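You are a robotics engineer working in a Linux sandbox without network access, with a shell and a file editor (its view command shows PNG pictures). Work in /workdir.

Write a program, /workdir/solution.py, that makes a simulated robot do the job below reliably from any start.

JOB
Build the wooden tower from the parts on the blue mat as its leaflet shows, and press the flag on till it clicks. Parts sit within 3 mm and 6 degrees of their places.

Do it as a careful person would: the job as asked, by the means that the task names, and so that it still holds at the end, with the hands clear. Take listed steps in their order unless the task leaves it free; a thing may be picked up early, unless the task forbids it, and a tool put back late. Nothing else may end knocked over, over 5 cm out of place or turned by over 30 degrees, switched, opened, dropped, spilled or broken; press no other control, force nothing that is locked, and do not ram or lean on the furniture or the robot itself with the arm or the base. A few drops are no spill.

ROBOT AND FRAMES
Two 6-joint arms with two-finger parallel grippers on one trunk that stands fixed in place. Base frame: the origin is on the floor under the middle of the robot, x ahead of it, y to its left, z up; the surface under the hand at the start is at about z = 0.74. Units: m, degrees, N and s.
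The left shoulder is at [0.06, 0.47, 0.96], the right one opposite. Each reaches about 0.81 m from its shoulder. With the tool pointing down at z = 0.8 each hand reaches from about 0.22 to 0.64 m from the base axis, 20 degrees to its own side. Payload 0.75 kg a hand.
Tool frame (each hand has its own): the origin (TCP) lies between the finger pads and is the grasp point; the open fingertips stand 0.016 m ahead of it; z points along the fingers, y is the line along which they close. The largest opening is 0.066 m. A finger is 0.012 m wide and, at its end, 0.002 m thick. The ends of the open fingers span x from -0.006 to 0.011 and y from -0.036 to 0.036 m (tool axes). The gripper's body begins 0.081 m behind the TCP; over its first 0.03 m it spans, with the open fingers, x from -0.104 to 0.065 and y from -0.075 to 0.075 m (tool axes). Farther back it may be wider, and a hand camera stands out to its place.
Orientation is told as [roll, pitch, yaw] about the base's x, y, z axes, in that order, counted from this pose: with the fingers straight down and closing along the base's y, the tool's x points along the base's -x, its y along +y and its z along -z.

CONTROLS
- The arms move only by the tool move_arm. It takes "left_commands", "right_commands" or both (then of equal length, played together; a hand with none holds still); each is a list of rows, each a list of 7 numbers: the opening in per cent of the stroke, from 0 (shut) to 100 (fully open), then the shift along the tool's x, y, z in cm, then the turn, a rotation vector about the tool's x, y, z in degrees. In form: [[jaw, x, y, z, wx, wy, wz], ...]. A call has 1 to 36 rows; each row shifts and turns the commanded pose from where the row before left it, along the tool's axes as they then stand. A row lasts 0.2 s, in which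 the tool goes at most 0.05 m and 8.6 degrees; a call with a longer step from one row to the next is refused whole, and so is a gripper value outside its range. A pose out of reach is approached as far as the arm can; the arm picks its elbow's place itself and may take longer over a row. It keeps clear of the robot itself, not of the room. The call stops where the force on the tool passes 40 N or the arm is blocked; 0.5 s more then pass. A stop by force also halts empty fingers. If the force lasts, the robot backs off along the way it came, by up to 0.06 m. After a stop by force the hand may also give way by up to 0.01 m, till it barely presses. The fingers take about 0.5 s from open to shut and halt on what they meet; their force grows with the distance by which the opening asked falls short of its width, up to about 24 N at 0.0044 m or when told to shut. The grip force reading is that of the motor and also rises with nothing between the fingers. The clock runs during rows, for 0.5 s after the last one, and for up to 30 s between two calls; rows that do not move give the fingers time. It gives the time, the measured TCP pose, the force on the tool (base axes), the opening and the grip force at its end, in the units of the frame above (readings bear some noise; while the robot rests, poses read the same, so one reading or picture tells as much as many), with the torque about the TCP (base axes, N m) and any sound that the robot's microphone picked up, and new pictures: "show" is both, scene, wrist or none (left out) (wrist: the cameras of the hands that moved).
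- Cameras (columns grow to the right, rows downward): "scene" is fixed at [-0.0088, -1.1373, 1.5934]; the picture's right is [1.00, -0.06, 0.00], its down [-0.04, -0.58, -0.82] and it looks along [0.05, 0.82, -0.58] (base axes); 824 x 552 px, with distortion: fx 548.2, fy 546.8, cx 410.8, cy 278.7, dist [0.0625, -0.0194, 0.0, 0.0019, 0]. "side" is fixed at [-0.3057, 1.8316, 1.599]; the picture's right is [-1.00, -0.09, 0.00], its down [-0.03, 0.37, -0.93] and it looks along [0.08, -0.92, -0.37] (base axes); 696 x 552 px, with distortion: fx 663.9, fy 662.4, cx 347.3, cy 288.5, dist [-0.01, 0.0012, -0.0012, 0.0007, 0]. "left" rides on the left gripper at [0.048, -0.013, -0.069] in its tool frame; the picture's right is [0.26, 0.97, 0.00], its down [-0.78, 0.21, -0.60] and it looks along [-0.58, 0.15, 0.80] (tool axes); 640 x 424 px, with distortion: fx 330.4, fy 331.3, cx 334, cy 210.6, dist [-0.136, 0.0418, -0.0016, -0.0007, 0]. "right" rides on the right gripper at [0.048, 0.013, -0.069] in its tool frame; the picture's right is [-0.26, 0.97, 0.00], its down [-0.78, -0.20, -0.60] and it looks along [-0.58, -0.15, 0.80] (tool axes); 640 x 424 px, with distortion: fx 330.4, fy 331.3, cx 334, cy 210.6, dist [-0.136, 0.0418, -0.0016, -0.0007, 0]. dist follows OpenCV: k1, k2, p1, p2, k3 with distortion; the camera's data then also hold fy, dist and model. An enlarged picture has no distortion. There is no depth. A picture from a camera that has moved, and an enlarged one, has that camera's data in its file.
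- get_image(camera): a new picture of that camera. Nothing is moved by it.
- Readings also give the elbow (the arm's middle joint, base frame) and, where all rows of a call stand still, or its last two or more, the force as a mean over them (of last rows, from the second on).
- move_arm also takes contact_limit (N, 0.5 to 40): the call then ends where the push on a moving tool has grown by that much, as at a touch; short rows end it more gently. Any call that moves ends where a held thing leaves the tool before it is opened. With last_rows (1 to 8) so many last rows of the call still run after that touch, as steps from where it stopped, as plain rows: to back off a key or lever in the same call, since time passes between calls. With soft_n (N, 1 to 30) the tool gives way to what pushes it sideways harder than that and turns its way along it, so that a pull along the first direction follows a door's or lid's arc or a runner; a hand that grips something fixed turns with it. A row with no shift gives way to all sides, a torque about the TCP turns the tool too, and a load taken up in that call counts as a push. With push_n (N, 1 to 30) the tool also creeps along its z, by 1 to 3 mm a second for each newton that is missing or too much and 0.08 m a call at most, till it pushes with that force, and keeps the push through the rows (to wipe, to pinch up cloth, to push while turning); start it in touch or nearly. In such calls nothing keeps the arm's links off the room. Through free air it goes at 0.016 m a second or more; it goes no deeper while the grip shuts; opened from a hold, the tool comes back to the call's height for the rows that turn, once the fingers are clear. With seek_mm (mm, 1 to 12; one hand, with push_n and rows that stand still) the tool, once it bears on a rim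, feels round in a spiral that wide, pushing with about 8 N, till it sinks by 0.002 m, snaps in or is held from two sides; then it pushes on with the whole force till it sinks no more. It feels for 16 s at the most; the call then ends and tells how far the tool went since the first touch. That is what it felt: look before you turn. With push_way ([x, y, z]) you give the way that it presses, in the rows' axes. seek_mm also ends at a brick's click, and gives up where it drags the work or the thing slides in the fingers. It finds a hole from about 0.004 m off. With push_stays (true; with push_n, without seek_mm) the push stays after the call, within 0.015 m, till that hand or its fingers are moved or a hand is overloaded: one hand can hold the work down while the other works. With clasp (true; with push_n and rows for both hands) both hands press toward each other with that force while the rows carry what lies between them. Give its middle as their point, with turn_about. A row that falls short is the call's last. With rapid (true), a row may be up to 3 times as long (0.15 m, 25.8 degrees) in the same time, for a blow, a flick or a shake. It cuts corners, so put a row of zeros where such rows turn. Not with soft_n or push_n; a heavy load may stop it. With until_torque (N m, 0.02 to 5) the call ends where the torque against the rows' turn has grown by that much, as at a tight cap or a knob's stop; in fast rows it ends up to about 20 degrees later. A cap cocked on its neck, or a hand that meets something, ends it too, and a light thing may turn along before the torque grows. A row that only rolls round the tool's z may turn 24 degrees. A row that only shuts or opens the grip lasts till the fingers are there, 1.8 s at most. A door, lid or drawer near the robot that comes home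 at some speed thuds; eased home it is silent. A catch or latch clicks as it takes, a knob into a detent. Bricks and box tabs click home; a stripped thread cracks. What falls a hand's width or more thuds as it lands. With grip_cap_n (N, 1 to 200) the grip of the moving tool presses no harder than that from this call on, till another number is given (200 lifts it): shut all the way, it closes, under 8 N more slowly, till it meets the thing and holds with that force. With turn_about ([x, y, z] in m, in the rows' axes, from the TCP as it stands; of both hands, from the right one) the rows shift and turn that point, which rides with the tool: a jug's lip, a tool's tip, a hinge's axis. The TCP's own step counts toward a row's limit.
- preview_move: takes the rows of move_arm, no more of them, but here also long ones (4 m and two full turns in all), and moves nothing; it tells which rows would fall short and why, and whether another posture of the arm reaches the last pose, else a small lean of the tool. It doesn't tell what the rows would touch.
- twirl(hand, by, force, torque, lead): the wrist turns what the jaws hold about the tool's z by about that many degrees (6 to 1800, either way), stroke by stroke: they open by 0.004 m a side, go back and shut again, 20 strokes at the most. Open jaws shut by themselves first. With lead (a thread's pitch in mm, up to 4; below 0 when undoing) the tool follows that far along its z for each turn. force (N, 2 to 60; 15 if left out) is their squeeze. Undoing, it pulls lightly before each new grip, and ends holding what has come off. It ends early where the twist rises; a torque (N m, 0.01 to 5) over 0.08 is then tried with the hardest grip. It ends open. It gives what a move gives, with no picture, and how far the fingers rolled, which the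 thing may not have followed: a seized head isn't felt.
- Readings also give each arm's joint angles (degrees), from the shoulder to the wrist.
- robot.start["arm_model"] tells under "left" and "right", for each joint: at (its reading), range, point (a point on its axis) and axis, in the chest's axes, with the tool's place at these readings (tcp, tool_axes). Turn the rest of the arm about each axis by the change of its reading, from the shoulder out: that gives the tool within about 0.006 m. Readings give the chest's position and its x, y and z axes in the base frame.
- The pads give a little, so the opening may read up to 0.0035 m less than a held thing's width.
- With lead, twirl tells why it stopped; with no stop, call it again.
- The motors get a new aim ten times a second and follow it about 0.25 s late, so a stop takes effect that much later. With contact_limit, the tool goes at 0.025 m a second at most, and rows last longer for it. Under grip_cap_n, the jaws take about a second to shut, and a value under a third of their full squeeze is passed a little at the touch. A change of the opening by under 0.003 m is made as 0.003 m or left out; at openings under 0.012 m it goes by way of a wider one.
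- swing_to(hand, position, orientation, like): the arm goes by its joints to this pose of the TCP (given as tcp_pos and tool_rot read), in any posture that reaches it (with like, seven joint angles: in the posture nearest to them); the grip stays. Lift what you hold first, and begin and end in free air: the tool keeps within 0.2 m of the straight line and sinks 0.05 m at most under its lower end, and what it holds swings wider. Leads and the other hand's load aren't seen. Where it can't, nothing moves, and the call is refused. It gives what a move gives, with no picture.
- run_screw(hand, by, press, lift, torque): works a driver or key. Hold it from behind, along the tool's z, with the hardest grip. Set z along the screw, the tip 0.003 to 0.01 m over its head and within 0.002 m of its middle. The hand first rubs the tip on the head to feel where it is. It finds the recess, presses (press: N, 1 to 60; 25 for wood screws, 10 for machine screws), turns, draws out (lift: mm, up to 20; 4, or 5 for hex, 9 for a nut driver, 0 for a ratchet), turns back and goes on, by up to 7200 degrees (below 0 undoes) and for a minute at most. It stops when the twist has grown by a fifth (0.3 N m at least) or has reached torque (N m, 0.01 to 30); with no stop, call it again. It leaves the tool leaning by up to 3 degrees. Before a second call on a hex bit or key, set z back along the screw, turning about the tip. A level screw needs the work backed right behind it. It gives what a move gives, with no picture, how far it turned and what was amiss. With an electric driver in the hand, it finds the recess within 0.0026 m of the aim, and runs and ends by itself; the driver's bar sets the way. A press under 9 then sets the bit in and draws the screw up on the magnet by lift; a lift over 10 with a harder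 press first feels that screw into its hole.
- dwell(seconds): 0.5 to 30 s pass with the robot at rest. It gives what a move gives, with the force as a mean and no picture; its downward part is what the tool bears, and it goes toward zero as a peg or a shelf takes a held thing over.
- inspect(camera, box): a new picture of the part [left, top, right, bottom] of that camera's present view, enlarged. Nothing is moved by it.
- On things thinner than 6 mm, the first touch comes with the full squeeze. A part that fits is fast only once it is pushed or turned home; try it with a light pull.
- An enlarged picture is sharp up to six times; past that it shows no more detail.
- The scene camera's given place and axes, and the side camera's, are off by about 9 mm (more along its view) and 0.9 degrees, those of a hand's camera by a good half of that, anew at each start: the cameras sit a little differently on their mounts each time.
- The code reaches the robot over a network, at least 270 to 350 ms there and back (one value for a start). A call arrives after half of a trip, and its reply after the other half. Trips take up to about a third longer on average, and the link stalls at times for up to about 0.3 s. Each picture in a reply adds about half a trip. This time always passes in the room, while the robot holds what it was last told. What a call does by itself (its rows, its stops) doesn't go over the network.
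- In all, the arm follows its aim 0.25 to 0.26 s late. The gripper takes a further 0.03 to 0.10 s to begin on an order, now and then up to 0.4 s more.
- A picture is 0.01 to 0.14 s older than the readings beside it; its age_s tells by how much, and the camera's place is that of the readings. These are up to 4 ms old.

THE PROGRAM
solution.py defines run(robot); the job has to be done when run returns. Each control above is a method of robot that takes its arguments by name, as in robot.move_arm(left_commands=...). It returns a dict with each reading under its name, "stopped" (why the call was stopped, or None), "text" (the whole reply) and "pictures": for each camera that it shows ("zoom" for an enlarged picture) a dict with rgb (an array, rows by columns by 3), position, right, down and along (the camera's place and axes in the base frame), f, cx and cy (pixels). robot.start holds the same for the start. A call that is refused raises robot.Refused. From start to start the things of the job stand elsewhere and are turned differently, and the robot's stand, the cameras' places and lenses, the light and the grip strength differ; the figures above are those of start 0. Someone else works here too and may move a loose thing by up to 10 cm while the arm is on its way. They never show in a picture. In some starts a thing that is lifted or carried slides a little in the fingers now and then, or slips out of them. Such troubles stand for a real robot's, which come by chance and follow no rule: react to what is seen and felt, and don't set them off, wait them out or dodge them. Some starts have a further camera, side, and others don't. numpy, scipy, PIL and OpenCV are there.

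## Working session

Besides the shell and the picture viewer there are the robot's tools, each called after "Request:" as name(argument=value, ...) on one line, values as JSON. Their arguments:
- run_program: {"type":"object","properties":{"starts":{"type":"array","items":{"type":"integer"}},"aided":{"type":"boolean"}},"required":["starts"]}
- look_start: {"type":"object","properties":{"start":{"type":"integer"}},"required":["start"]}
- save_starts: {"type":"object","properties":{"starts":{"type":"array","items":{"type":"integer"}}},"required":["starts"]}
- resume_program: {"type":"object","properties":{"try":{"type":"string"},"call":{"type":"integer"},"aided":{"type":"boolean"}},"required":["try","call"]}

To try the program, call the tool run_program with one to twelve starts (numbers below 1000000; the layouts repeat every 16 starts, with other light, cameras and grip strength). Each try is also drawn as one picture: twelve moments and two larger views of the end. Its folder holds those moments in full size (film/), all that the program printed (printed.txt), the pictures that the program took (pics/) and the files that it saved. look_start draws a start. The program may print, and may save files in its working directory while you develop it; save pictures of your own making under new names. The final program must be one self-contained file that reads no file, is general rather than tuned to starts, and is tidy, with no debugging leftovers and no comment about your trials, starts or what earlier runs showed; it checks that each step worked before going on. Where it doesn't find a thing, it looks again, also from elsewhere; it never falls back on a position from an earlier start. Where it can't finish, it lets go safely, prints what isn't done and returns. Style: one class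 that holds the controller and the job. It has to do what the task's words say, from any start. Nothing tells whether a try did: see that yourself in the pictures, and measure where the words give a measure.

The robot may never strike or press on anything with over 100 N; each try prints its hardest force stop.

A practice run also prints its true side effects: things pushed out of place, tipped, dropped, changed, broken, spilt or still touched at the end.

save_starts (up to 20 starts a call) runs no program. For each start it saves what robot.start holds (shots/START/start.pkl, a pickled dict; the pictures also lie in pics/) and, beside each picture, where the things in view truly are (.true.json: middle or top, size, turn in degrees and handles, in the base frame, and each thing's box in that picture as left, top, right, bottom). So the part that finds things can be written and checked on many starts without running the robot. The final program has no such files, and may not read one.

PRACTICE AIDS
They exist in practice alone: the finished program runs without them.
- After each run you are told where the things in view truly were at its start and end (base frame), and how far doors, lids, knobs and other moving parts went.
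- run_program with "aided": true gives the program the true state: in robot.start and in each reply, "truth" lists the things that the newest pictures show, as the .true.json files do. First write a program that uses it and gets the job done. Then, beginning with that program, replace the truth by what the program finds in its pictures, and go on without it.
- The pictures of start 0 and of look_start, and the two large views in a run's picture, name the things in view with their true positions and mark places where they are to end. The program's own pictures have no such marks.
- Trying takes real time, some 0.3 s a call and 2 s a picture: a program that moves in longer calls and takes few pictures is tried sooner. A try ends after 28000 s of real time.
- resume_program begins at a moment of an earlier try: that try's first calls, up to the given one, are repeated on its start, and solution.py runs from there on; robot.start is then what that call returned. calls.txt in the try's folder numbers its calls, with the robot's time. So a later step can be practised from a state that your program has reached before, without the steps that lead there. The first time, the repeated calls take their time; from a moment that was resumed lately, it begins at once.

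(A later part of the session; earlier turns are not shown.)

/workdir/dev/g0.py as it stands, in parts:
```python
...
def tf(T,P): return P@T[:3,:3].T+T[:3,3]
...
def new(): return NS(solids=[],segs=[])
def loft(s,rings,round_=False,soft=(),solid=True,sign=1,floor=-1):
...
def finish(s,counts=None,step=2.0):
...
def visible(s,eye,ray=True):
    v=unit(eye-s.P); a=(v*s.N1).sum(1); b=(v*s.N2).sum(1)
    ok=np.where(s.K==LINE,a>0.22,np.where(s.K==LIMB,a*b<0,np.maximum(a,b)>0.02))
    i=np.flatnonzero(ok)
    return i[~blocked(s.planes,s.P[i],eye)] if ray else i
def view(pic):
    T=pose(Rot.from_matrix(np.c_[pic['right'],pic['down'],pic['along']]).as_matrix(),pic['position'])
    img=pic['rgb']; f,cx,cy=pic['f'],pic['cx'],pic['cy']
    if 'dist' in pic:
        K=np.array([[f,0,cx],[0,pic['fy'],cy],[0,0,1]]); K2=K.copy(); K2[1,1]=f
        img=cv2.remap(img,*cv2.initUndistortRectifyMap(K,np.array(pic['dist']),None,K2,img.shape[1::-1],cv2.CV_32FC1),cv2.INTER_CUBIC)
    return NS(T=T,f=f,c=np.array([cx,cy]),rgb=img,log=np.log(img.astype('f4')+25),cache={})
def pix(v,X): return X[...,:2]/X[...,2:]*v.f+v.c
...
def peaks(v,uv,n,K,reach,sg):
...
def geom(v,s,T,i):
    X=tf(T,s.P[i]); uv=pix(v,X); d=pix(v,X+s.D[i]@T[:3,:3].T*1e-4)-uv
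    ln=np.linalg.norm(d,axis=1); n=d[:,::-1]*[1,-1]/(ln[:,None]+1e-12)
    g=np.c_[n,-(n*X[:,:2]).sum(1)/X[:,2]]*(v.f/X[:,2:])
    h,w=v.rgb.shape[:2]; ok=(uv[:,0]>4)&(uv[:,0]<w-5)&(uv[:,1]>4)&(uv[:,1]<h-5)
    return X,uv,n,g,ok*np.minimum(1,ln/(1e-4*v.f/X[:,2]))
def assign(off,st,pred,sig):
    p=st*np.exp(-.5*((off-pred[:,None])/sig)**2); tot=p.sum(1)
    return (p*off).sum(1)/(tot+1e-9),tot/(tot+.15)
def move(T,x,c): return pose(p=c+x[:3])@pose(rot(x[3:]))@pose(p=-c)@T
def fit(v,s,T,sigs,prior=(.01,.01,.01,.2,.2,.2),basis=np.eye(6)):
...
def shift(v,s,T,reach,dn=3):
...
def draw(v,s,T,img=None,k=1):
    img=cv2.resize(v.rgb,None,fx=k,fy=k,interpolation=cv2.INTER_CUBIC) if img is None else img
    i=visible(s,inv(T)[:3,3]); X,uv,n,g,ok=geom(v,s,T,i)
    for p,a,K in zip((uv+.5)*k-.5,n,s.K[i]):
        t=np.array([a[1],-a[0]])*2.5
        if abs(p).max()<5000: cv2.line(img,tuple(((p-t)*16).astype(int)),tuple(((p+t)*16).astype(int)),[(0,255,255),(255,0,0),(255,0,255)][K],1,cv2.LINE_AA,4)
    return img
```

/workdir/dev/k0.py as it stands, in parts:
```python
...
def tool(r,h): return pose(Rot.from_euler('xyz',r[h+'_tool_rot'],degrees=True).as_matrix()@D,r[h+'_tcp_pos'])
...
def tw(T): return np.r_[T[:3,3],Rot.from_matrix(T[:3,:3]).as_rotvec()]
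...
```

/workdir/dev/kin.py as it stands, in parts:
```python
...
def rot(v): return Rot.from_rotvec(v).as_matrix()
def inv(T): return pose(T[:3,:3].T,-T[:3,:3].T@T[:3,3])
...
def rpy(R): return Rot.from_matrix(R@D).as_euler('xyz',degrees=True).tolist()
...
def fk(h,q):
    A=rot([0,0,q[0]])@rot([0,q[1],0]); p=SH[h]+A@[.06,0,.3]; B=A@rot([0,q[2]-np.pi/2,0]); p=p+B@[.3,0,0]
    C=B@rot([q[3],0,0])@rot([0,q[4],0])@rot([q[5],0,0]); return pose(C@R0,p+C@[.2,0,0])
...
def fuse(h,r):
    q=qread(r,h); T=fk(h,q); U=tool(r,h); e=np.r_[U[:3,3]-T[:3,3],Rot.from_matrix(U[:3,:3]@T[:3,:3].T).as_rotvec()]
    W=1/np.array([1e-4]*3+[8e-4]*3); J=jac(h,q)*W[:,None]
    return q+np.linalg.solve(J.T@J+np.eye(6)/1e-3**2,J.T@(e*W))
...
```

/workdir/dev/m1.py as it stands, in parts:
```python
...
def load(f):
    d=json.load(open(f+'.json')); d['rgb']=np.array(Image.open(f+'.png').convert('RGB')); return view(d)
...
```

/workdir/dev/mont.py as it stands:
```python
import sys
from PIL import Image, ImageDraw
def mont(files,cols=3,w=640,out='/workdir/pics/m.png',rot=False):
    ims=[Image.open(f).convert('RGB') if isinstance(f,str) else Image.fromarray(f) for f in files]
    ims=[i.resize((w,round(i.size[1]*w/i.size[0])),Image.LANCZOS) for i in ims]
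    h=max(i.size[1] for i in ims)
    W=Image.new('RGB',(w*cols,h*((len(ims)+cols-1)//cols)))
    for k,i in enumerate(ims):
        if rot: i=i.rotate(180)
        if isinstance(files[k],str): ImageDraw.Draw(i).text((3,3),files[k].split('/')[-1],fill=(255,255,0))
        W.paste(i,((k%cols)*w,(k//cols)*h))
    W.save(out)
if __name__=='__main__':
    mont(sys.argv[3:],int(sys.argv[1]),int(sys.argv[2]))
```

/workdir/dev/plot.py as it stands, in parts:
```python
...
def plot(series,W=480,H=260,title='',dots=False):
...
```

```bash
cd /workdir; cat runs/006*/printed.txt; python3 -c "
import pickle,numpy as np
np.set_printoptions(suppress=True,linewidth=170,precision=2)
L=pickle.load(open('runs/006_start0/log.pkl','rb'))
for i in (1,3,5,8): print(L[i][0]); print(L[i][2].T)
"
```

```text
zero       1.1s mean [ 9.74 -6.43  8.42  0.85  1.74  0.56] sd [0.27 0.18 0.25 0.05 0.1  0.01] qmean [-0.06  0.79  0.47  0.02  0.77  0.33] qsd [0.01 0.05 0.07 0.02 0.07 0.01]
tiny       1.1s mean [ 9.36 -6.41  9.19  0.75  1.68  0.5 ] sd [0.04 0.19 0.13 0.02 0.01 0.02] qmean [-0.07  0.93  0.33  0.1   0.67  0.22] qsd [0.02 0.02 0.02 0.01 0.02 0.04]
zero5      1.9s mean [ 9.69 -6.64 10.11  0.77  1.69  0.49] sd [0.15 0.09 0.33 0.04 0.   0.  ] qmean [-0.07  1.06  0.28  0.1   0.63  0.2 ] qsd [0.01 0.04 0.02 0.02 0.02 0.01]
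1mm        1.3s mean [ 9.98 -6.87 10.77  0.8   1.81  0.46] sd [0.09 0.06 0.03 0.   0.   0.  ] qmean [-0.07  1.14  0.25  0.13  0.65  0.13] qsd [0.   0.01 0.03 0.   0.01 0.  ]
1mm+rest   2.3s mean [ 9.83 -6.83 10.96  0.79  1.81  0.46] sd [0.04 0.01 0.12 0.   0.   0.  ] qmean [-0.08  1.21  0.14  0.13  0.7   0.13] qsd [0.   0.01 0.02 0.   0.03 0.  ]
3cm        1.7s mean [10.79 -7.87  8.51  1.02  1.75  0.21] sd [0.49 0.22 0.41 0.04 0.04 0.04] qmean [-0.08  0.58  1.01 -0.16  0.49  0.05] qsd [0.01 0.07 0.14 0.05 0.07 0.03]
3cm+rest   2.7s mean [10.82 -7.65  8.63  0.99  1.69  0.19] sd [0.36 0.13 0.49 0.01 0.04 0.04] qmean [-0.05  0.56  1.08 -0.15  0.36  0.04] qsd [0.01 0.13 0.19 0.04 0.08 0.01]
3cmslow    4.3s mean [10.68 -7.9   8.48  1.02  1.69  0.21] sd [0.31 0.18 0.25 0.04 0.04 0.02] qmean [-0.08  0.56  1.05 -0.14  0.41  0.03] qsd [0.01 0.06 0.11 0.03 0.06 0.02]
3cmvslow   5.7s mean [10.49 -7.71  8.39  1.    1.64  0.19] sd [0.52 0.28 0.24 0.05 0.06 0.02] qmean [-0.07  0.56  1.03 -0.17  0.39  0.03] qsd [0.02 0.09 0.17 0.04 0.06 0.02]
3cmCL      3.3s mean [10.73 -7.98  8.28  1.03  1.72  0.18] sd [0.36 0.33 0.3  0.06 0.03 0.04] qmean [-0.09  0.53  1.09 -0.16  0.44  0.02] qsd [0.01 0.08 0.15 0.04 0.07 0.03]
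Traceback (most recent call last):
  File "solution.py", line 56, in run
    test('dither',R)
    ~~~~^^^^^^^^^^^^
  File "solution.py", line 38, in test
    r=robot.move_arm(right_commands=R,**kw); out.append(tw(inv(T)@tool(r,h))*([1000]*3+[57.3]*3)); Q.append(np.degrees(fuse(h,r)-q)); t0=t0 or r['time']
Refused: row 2 steps farther than a row can; nothing movedTraceback (most recent call last):
  File "<string>", line 4, in <module>
    L=pickle.load(open('runs/006_start0/log.pkl','rb'))
                  ~~~~^^^^^^^^^^^^^^^^^^^^^^^^^^^^^^^^
FileNotFoundError: [Errno 2] No such file or directory: 'runs/006_start0/log.pkl'
```

```bash
cd /workdir
cat dev/kin.py > solution.py; cat >> solution.py <<'E'
def proj(c,p):
    d=np.array(p)-c['position']; x=d@c['right']/(d@c['along']); y=d@c['down']/(d@c['along'])
    k1,k2,p1,p2,k3=c['dist']; r=x*x+y*y; s=1+k1*r+k2*r*r
    return c['cx']+c['f']*(x*s+2*p1*x*y+p2*(r+2*x*x)), c['cy']+c['fy']*(y*s+p1*(r+2*y*y)+2*p2*x*y)
def run(robot):
    log=[]; sc=robot.start['pictures']['scene']
    for h,y in (('right',-.25),('left',.4)):
        robot.swing_to(hand=h,position=[.5,y,1.0],orientation=[0,-15,0])
    for jaw in (100,80,60,40,20,0):
        r=robot.move_arm(right_commands=[[jaw,0,0,0,0,0,0]]*3,left_commands=[[jaw,0,0,0,0,0,0]]*3,show='wrist')
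        print(jaw,r['left_width'],r['right_width'],r['right_grip_force'],list(r['pictures']))
        for h in ('right','left'):
            z=robot.inspect(camera=h,box=[160,60,520,300]); log.append(('own',h,jaw,r,z))
    robot.move_arm(right_commands=[[100,0,0,0,0,0,0]]*3)
    p=np.array([.6,-.42,1.0]); v=p-sc['position']; v/=np.linalg.norm(v); z=np.array([1.,-.5,0]); z-=v*(v@z); z/=np.linalg.norm(z)
    R=np.c_[v,np.cross(z,v),z]
    for a in (0,90,180,-90,45):
        Q=R@rot([0,0,np.radians(a)])
        try: robot.swing_to(hand='right',position=p.tolist(),orientation=rpy(Q))
        except robot.Refused as e: print(a,e); continue
        for jaw in (100,0) if a in(0,180) else (100,):
            r=robot.move_arm(right_commands=[[jaw,0,0,0,0,0,0]]*3)
            u,w=proj(sc,p-z*.085); log.append(('scene',a,jaw,r,robot.inspect(camera='scene',box=[int(u-90),int(w-60),int(u+90),int(w+60)])))
    pickle.dump(log,open('log.pkl','wb'))
E
```

```text
(no output)
```

Request:
run_program(starts=[0], aided=true)

```text
start 0: the program ran to its end; ended at 56 s after 40 calls; force stops 0; side effects: none; picture: runs/007_start0/film.png
truly, at the start (base frame, m): tower base middle [0.533, -0.097, 0.747], turned -84.0 degrees; large tower leg middle [0.558, 0.03, 0.773], turned -66.0 degrees; large tower leg middle [0.601, 0.135, 0.773], turned -17.0 degrees; large tower leg middle [0.487, 0.033, 0.773], turned -90.0 degrees; large tower leg middle [0.518, 0.142, 0.773], turned 158.0 degrees; tower arch middle [0.374, -0.262, 0.762], turned 128.0 degrees; tower arch middle [0.307, 0.128, 0.762], turned -170.0 degrees; tower arch middle [0.458, 0.114, 0.762], turned -74.0 degrees; tower arch middle [0.282, 0.233, 0.762], turned 124.0 degrees; large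 tower deck middle [0.568, -0.262, 0.746], turned -88.0 degrees; small tower leg middle [0.299, 0.076, 0.766], turned -161.0 degrees; small tower leg middle [0.339, -0.179, 0.766], turned -114.0 degrees; small tower leg middle [0.4, 0.149, 0.766], turned 164.0 degrees; small tower leg middle [0.375, -0.037, 0.766], turned -93.0 degrees; small tower deck middle [0.36, -0.345, 0.746], turned 147.0 degrees; wide tower shaft middle [0.531, -0.361, 0.765], turned 96.0 degrees
truly, at the end (base frame, m): tower base middle [0.533, -0.097, 0.747], turned -84.0 degrees; large tower leg middle [0.558, 0.03, 0.773], turned -66.0 degrees; large tower leg middle [0.601, 0.135, 0.773], turned -17.0 degrees; large tower leg middle [0.487, 0.033, 0.773], turned -90.0 degrees; large tower leg middle [0.518, 0.142, 0.773], turned 158.0 degrees; tower arch middle [0.374, -0.262, 0.762], turned 128.0 degrees; tower arch middle [0.307, 0.128, 0.762], turned -170.0 degrees; tower arch middle [0.458, 0.114, 0.762], turned -74.0 degrees; tower arch middle [0.282, 0.233, 0.762], turned 124.0 degrees; large tower deck middle [0.568, -0.262, 0.746], turned -88.0 degrees; small tower leg middle [0.299, 0.076, 0.766], turned -161.0 degrees; small tower leg middle [0.339, -0.179, 0.766], turned -114.0 degrees; small tower leg middle [0.4, 0.149, 0.766], turned 164.0 degrees; small tower leg middle [0.375, -0.037, 0.766], turned -93.0 degrees; small tower deck middle [0.36, -0.345, 0.746], turned 147.0 degrees; wide tower shaft middle [0.531, -0.361, 0.765], turned 96.0 degrees
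100 0.0661 0.0661 0.0 ['right', 'left']
80 0.0528 0.0528 0.0 ['right', 'left']
60 0.0399 0.0399 0.0 ['right', 'left']
40 0.0259 0.0259 0.1 ['right', 'left']
20 0.0129 0.0129 0.0 ['right', 'left']
0 0.0 0.0 18.7 ['right', 'left']
```

```bash
cd /workdir/dev; cat > gr0.py <<'E'
from k0 import *
from mont import mont
L=pickle.load(open('../runs/007_start0/log.pkl','rb')); ims=[]
for l in L:
    if l[0]!='scene' or l[1]==45: continue
    v=view(l[4]['pictures']['zoom']); T=inv(v.T)@tool(l[3],'right')
    ax=1 if l[1] in(0,180) else 0
    z,a=np.meshgrid(np.linspace(-230,40,811),np.linspace(-125,95,661)); P=np.zeros(z.shape+(3,)); P[...,2]=z/1000; P[...,ax]=a/1000
    im=cv2.remap(((v.rgb/255.)**.6*255).astype('u1'),pix(v,tf(T,P)).astype('f4'),None,cv2.INTER_LINEAR)
    for k in range(-220,41,20): cv2.line(im,((k+230)*3,0),((k+230)*3,660),(0,255,0) if k else (255,0,0)); cv2.putText(im,str(k),((k+230)*3,12),0,.4,(255,255,0))
    for k in range(-120,95,20): cv2.line(im,(0,(k+125)*3),(810,(k+125)*3),(0,255,0) if k else (255,0,0)); cv2.putText(im,'xy'[ax]+str(k),(0,(k+125)*3),0,.4,(255,255,0))
    ims.append(im); print(l[1:3])
mont([ims[i] for i in (0,1,2,-1)],2,811)
E
python3 gr0.py
```

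```text
(0, 100)
(0, 0)
(90, 100)
(180, 100)
(180, 0)
(-90, 100)
```

View /workdir/pics/m.png

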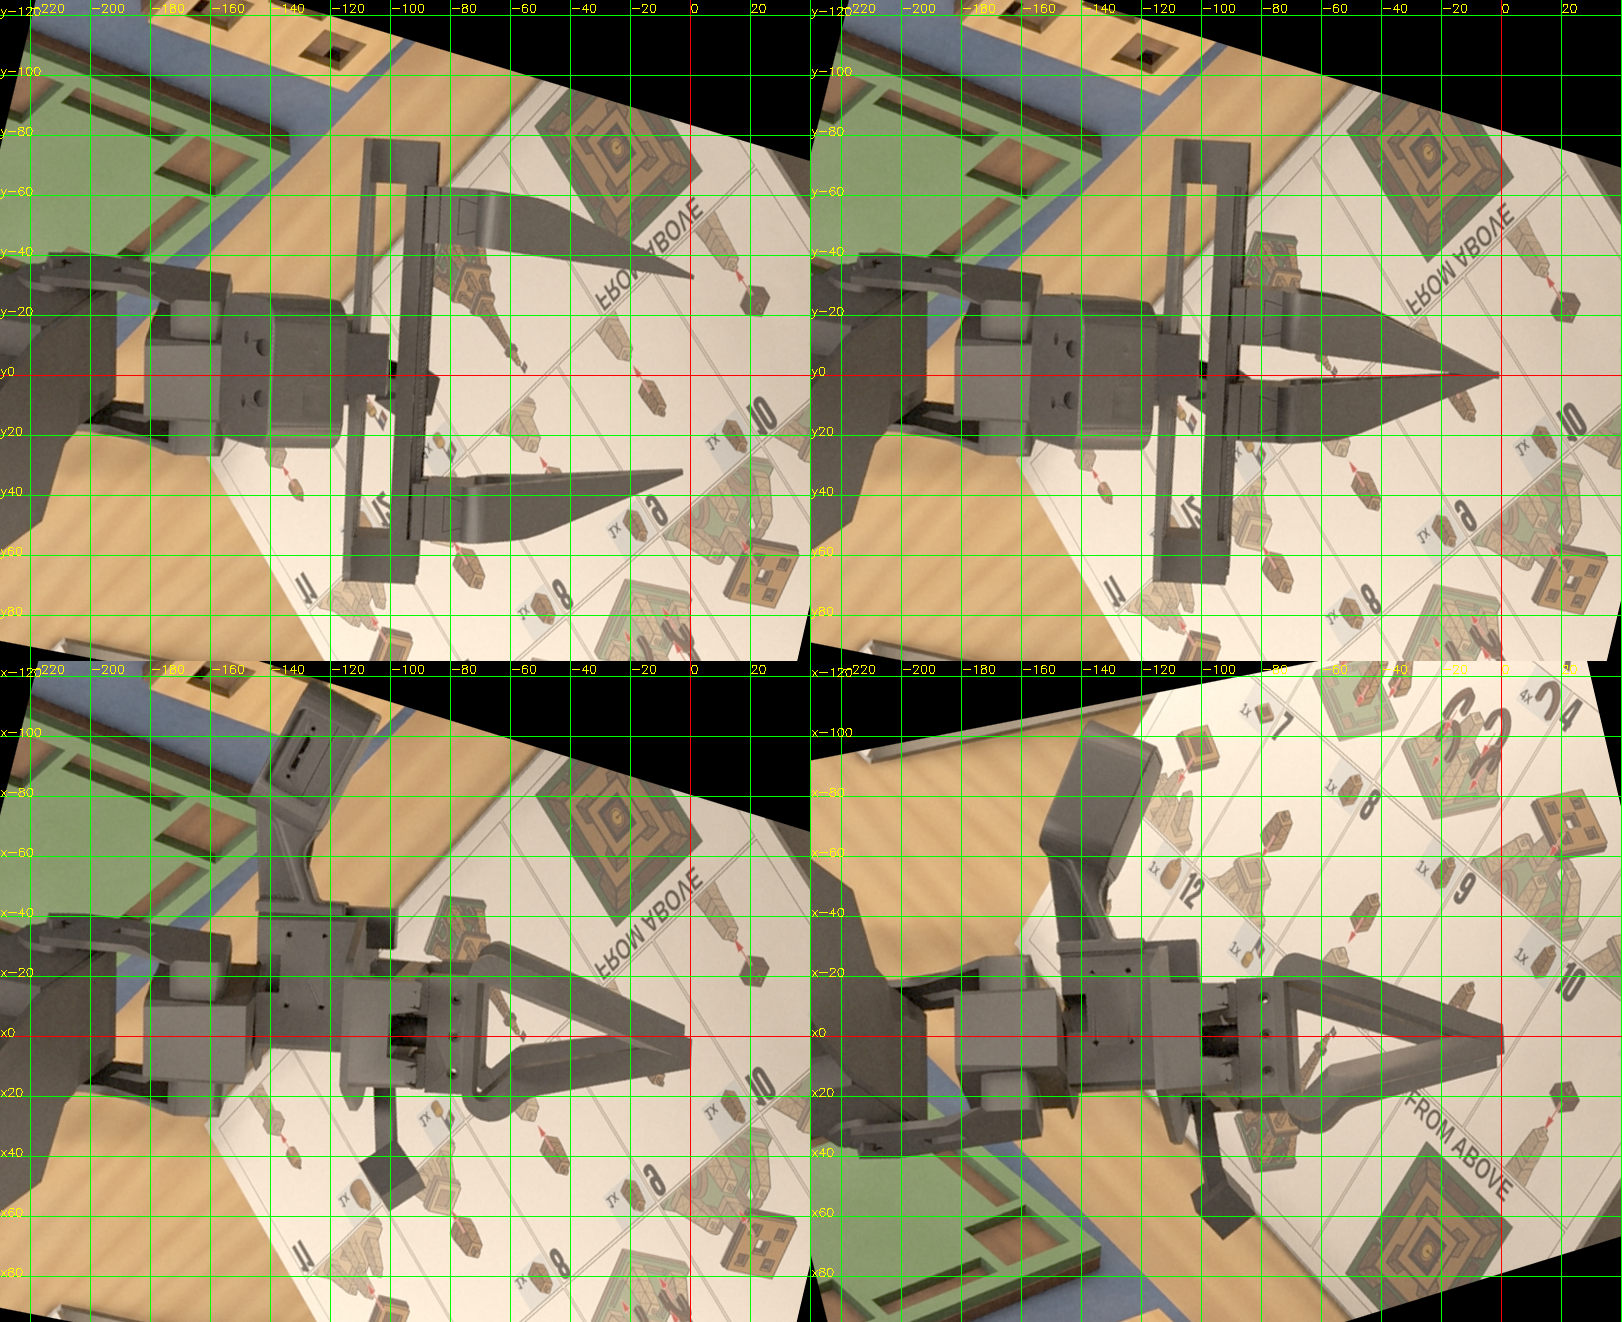

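```bash
cd /workdir/dev
cat > gr1.py <<'E'
from k0 import *
from mont import mont
L=pickle.load(open('../runs/007_start0/log.pkl','rb')); ims=[]
for l in L:
    if l[0]=='own' and l[2] in (100,40,0):
        im=l[4]['pictures']['zoom']['rgb']; im=((im/255.)**.6*255).astype('u1').copy()
        for k in range(0,640,50): cv2.putText(im,str(k),(k,10),0,.35,(255,255,0)); cv2.line(im,(k,0),(k,5),(255,255,0))
        for k in range(50,420,50): cv2.putText(im,str(k),(0,k),0,.35,(255,255,0)); cv2.line(im,(0,k),(5,k),(255,255,0))
        ims.append(im)
mont(ims,2,640)
E
python3 gr1.py
```

```text
(no output)
```

View /workdir/pics/m.png

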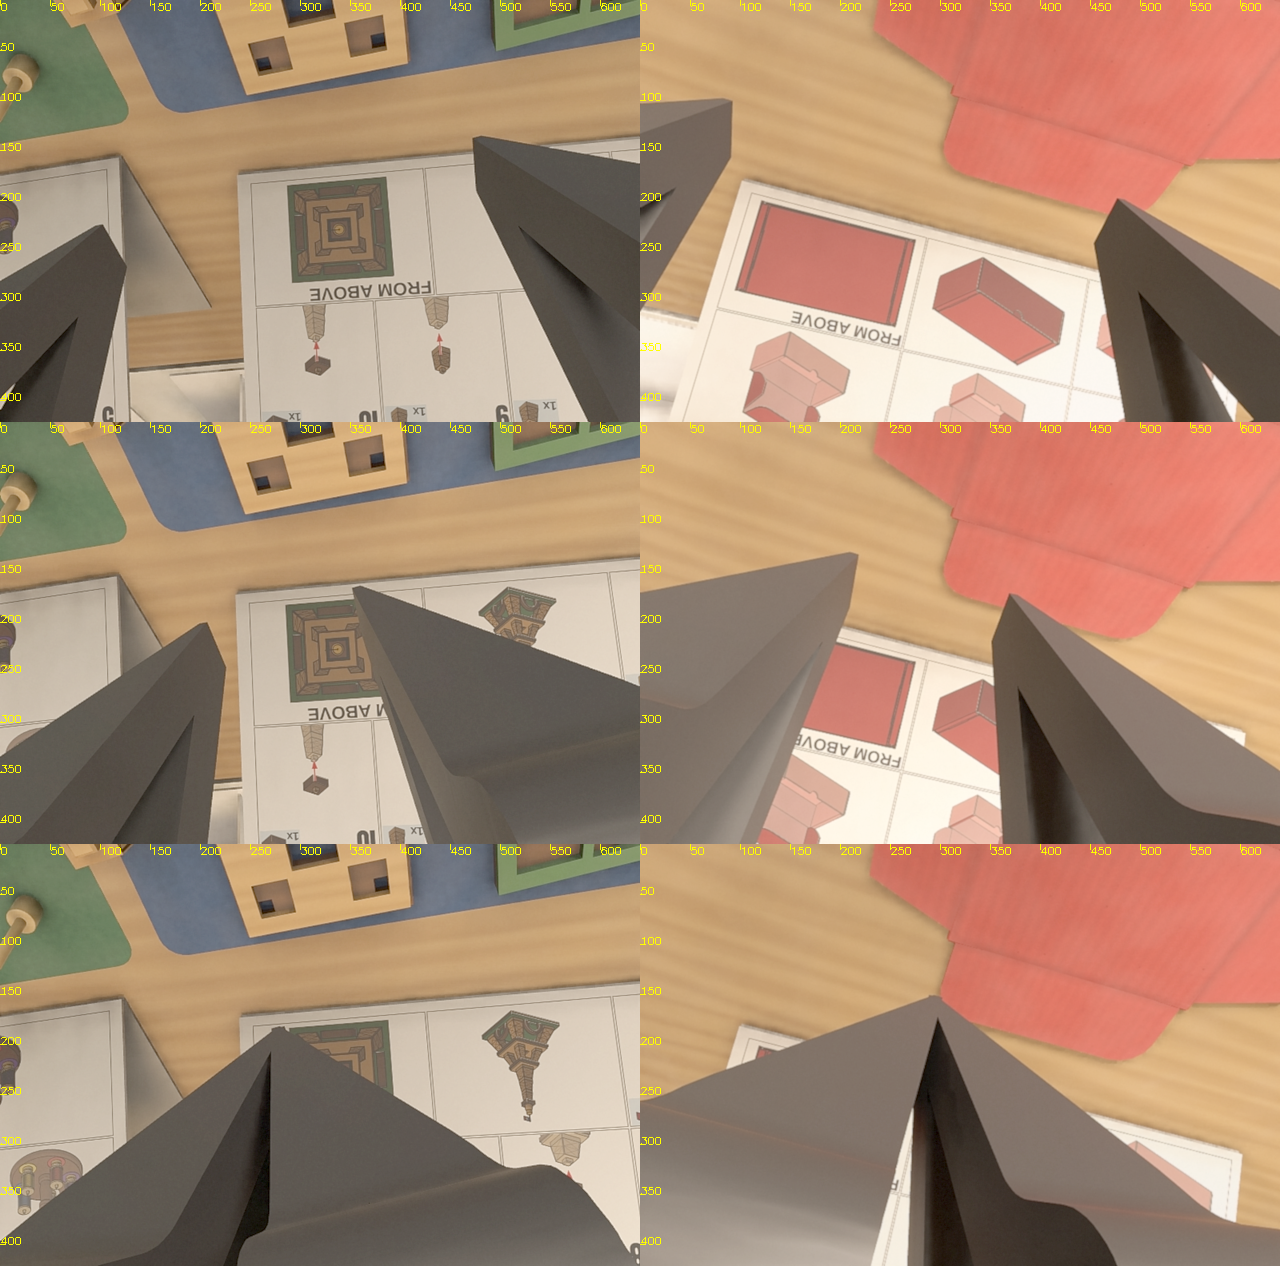

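```bash
cd /workdir/dev; cat > gr2.py <<'E'
from k0 import *
from mont import mont
np.set_printoptions(suppress=True,linewidth=170,precision=2)
L=pickle.load(open('../runs/007_start0/log.pkl','rb'))
P=dict(xa=-3.5,xb=8.5,th=1.6,sa=-.3,sb=.25,si=.07,so=.42,gap=0,zt=16,sk=0,zk=0,ya=0)
def fing(P,w):
    s=new(); l=34
    for sg in(1,-1):
        y=w*500+P['gap']
        a=np.array([[P['xa'],y+P['ya'],P['zt']+P['zk']],[P['xb'],y,P['zt']],[P['xb'],y+P['th'],P['zt']],[P['xa'],y+P['th'],P['zt']+P['zk']]])
        b=a+l*np.array([[P['sa'],P['si']+P['sk'],-1],[P['sb'],P['si'],-1],[P['sb'],P['so'],-1],[P['sa'],P['so'],-1]])
        if sg<0: a,b=a[::-1]*[1,-1,1],b[::-1]*[1,-1,1]
        t=new(); loft(t,[b,a]); s.solids+=t.solids; s.segs+=t.segs[:4]+t.segs[8:]
    return s
G={}
for l in L:
    if l[0]=='own' and l[2]>0: v=view(l[4]['pictures']['zoom']); G.setdefault((0,l[1]),[]).append((v,l[3][l[1]+'_width']))
X0={}
for n in range(16):
    st=pickle.load(open(f'../shots/{n}/start.pkl','rb'))
    for h in('right','left'):
        v=view(st['pictures'][h]); G.setdefault((n,h),[]).append((v,st[h+'_width'])); X0[n,h]=inv(v.T)@tool(st,h)
T={}
for k,vs in G.items():
    v,w=vs[-1]; s=finish(fing(P,w),step=1); c=[]
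    for i in range(12):
        t=move(X0[k],np.r_[np.random.randn(3)*.003,0,0,0],np.zeros(3)); t=shift(v,s,t,40,2)[0]; c.append(fit(v,s,t,[4,3,2,2,1.5],prior=(.01,.01,.01,.003,.003,.003)))
    T[k]=max(c,key=lambda a:a[1])[0]
keys=[k for k in P if k not in('gap',)]; m=len(keys); N=m+6*len(G)
for sig in [5,4,3,3,2,2,2,1.5,1.5,1,1,1,1]:
    H=np.zeros((N,N)); b=np.zeros(N); H[:m,:m]=np.diag([1/(.05 if k[0]=='s' else 1)**2 for k in keys]); q=[]
    for j,(k,vs) in enumerate(G.items()):
        a=m+6*j
        for v,w in vs:
            s=finish(fing(P,w),step=1); dP=np.stack([(finish(fing({**P,x:P[x]+1e-3},w),s.counts).P-s.P)/1e-3 for x in keys],-1)
            i=visible(s,inv(T[k])[:3,3]); X,uv,n,g,ok=geom(v,s,T[k],i); off,st=peaks(v,uv,n,s.K[i],3*sig,1.2)
            d,wt=assign(off,st,0*ok,sig); q.append((wt*ok).sum()/ok.sum()); wt=wt*ok/sig**2*.3
            J=np.zeros((len(i),N)); J[:,:m]=np.einsum('ij,ijk->ik',g@T[k][:3,:3],dP[i]); J[:,a:a+6]=np.c_[g,np.cross(X,g)]
            H+=(J.T*wt)@J; b+=(J.T*wt)@d
        W=1/np.array([.003]*3+[.005]*3)**2; H[a:a+6,a:a+6]+=np.diag(W); b[a:a+6]-=W*tw(T[k]@inv(X0[k]))
    x=np.linalg.solve(H,b)
    for k,d in zip(keys,x): P[k]+=d
    for j,k in enumerate(G): T[k]=move(T[k],x[m+6*j:m+6*j+6],np.zeros(3))
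print({k:(round(P[k],3).item(),round(e,3).item()) for k,e in zip(keys,np.sqrt(np.diag(np.linalg.inv(H))))}); print(np.array(q))
E=np.array([tw(T[k]@inv(X0[k]))*([1000]*3+[57.3]*3) for k in G]); print(E[:6]); print(E.mean(0),E.std(0))
print([ (k,tw(inv(X0[k])).round(4)) for k in list(G)[:6]])
for h in('right','left'): print(tw(inv(T[0,h]))[:3]*1000)
mont([draw(v,finish(fing(P,w),step=1.5),T[k]) for k,(v,w) in (((0,'right'),G[0,'right'][0]),((0,'left'),G[0,'left'][3]))],2,800)
E
time python3 gr2.py
```

```text
{'xa': (-1.429, 0.433), 'xb': (8.401, 0.428), 'th': (1.736, 0.08), 'sa': (-0.361, 0.006), 'sb': (0.191, 0.002), 'si': (0.108, 0.002), 'so': (0.463, 0.005), 'zt': (15.751, 0.476), 'sk': (-0.008, 0.003), 'zk': (-0.127, 0.185), 'ya': (-0.075, 0.044)}
[0.85 0.85 0.84 0.81 0.83 0.84 0.85 0.84 0.85 0.84 0.83 0.82 0.83 0.83 0.82 0.83 0.79 0.79 0.82 0.84 0.83 0.83 0.81 0.82 0.57 0.84 0.82 0.82 0.82 0.83 0.81 0.81 0.81
 0.85 0.81 0.58 0.82 0.83 0.82 0.43 0.82 0.83]
[[-2.09  3.28  1.09  0.2  -0.46  0.25]
 [-4.42 -1.02 -1.74  0.21 -0.07  0.39]
 [-1.9  -2.95  7.23 -0.12 -0.03 -0.24]
 [ 0.97  6.27 -3.63  0.19 -0.22  0.15]
 [ 2.39 -4.83  8.27  0.15  0.12 -0.66]
 [-2.36  1.29 -0.05 -0.07  0.09 -0.2 ]]
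[-0.45 -0.04 -0.02 -0.01 -0.04  0.02] [2.63 3.55 5.66 0.18 0.14 0.35]
[((0, 'right'), array([ 0.05,  0.01, -0.07, -0.45, -0.58,  1.76])), ((0, 'left'), array([ 0.05, -0.01, -0.07, -0.54, -0.42,  1.26])), ((1, 'right'), array([ 0.05,  0.01, -0.07, -0.45, -0.58,  1.76])), ((1, 'left'), array([ 0.05, -0.01, -0.07, -0.54, -0.42,  1.26])), ((2, 'right'), array([ 0.05,  0.01, -0.07, -0.45, -0.58,  1.76])), ((2, 'left'), array([ 0.05, -0.01, -0.07, -0.54, -0.42,  1.26]))]
[ 50.77  15.92 -68.07]
[ 47.03  -8.15 -68.57]
real	0m17.368s
user	0m21.518s
sys	0m1.819s
```

View /workdir/pics/m.png

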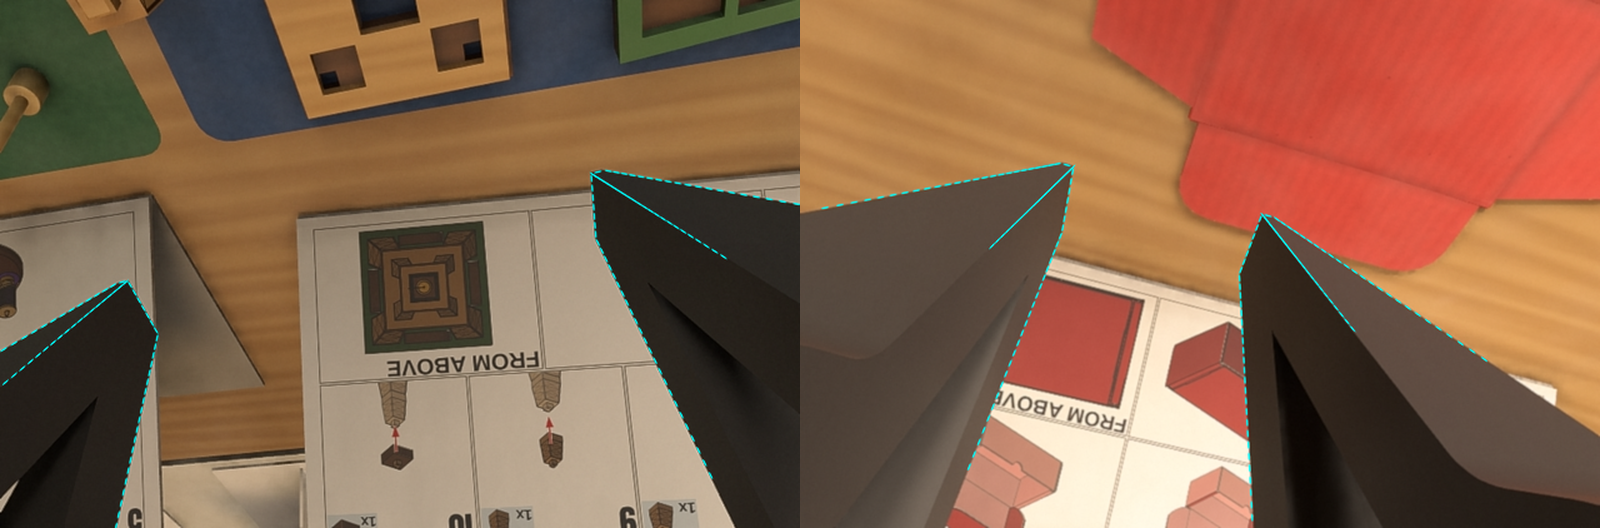

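```bash
cd /workdir
cat dev/kin.py > solution.py; cat >> solution.py <<'E'
def run(robot):
    log=[]; h='right'; q=np.radians([25,45,40,10,45,20]); T=fk(h,q)
    robot.swing_to(hand=h,position=T[:3,3].tolist(),orientation=rpy(T[:3,:3]))
    Z=[100,0,0,0,0,0,0]
    for ax,step in ((1,.03),(2,.03),(3,.03),(5,.06),(1,.2)):
        for s in [1]*12+[-1]*24+[1]*12:
            row=list(Z); row[ax]=s*step
            r=robot.move_arm(right_commands=[row,Z,Z,Z]); r.pop('pictures',0); log.append((ax,s*step,r))
    pickle.dump(log,open('log.pkl','wb'))
E
```

```text
(no output)
```

Request:
run_program(starts=[0], aided=true)

```text
start 0: the program ran to its end; ended at 411 s after 241 calls; force stops 0; side effects: none; picture: runs/008_start0/film.png
truly, at the start (base frame, m): tower base middle [0.533, -0.097, 0.747], turned -84.0 degrees; large tower leg middle [0.558, 0.03, 0.773], turned -66.0 degrees; large tower leg middle [0.601, 0.135, 0.773], turned -17.0 degrees; large tower leg middle [0.487, 0.033, 0.773], turned -90.0 degrees; large tower leg middle [0.518, 0.142, 0.773], turned 158.0 degrees; tower arch middle [0.374, -0.262, 0.762], turned 128.0 degrees; tower arch middle [0.307, 0.128, 0.762], turned -170.0 degrees; tower arch middle [0.458, 0.114, 0.762], turned -74.0 degrees; tower arch middle [0.282, 0.233, 0.762], turned 124.0 degrees; large tower deck middle [0.568, -0.262, 0.746], turned -88.0 degrees; small tower leg middle [0.299, 0.076, 0.766], turned -161.0 degrees; small tower leg middle [0.339, -0.179, 0.766], turned -114.0 degrees; small tower leg middle [0.4, 0.149, 0.766], turned 164.0 degrees; small tower leg middle [0.375, -0.037, 0.766], turned -93.0 degrees; small tower deck middle [0.36, -0.345, 0.746], turned 147.0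 degrees; wide tower shaft middle [0.531, -0.361, 0.765], turned 96.0 degrees
truly, at the end (base frame, m): tower base middle [0.533, -0.097, 0.747], turned -84.0 degrees; large tower leg middle [0.558, 0.03, 0.773], turned -66.0 degrees; large tower leg middle [0.601, 0.135, 0.773], turned -17.0 degrees; large tower leg middle [0.487, 0.033, 0.773], turned -90.0 degrees; large tower leg middle [0.518, 0.142, 0.773], turned 158.0 degrees; tower arch middle [0.374, -0.262, 0.762], turned 128.0 degrees; tower arch middle [0.307, 0.128, 0.762], turned -170.0 degrees; tower arch middle [0.458, 0.114, 0.762], turned -74.0 degrees; tower arch middle [0.282, 0.233, 0.762], turned 124.0 degrees; large tower deck middle [0.568, -0.262, 0.746], turned -88.0 degrees; small tower leg middle [0.299, 0.076, 0.766], turned -161.0 degrees; small tower leg middle [0.339, -0.179, 0.766], turned -114.0 degrees; small tower leg middle [0.4, 0.149, 0.766], turned 164.0 degrees; small tower leg middle [0.375, -0.037, 0.766], turned -93.0 degrees; small tower deck middle [0.36, -0.345, 0.746], turned 147.0 degrees; wide tower shaft middle [0.531, -0.361, 0.765], turned 96.0 degrees
```

```bash
cd /workdir/dev; cat > f2.py <<'E'
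from kin import *; from plot import plot; from mont import mont
L=pickle.load(open('../runs/008_start0/log.pkl','rb')); ims=[]; h='right'; q0=np.radians([25,45,40,10,45,20]); T=fk(h,q0)
for k in range(5):
    part=L[k*48:k*48+48]; t=np.arange(48)
    F=np.array([l[2]['right_mean force'] for l in part])@T[:3,:3]; Q=np.degrees([fuse(h,l[2])-q0 for l in part]); X=np.array([tw(inv(T)@tool(l[2],h))[:3]*1000 for l in part])
    ims+=[plot([(t,F[:,j]) for j in range(3)],title='F tool, axis %d'%part[0][0],H=220),plot([(t,Q[:,j]) for j in range(6)],title='q',H=220),plot([(t,X[:,j]-X[0,j]) for j in range(3)],title='xyz',H=220)]
mont(ims,3,480)
E
python3 f2.py
```

```text
(no output)
```

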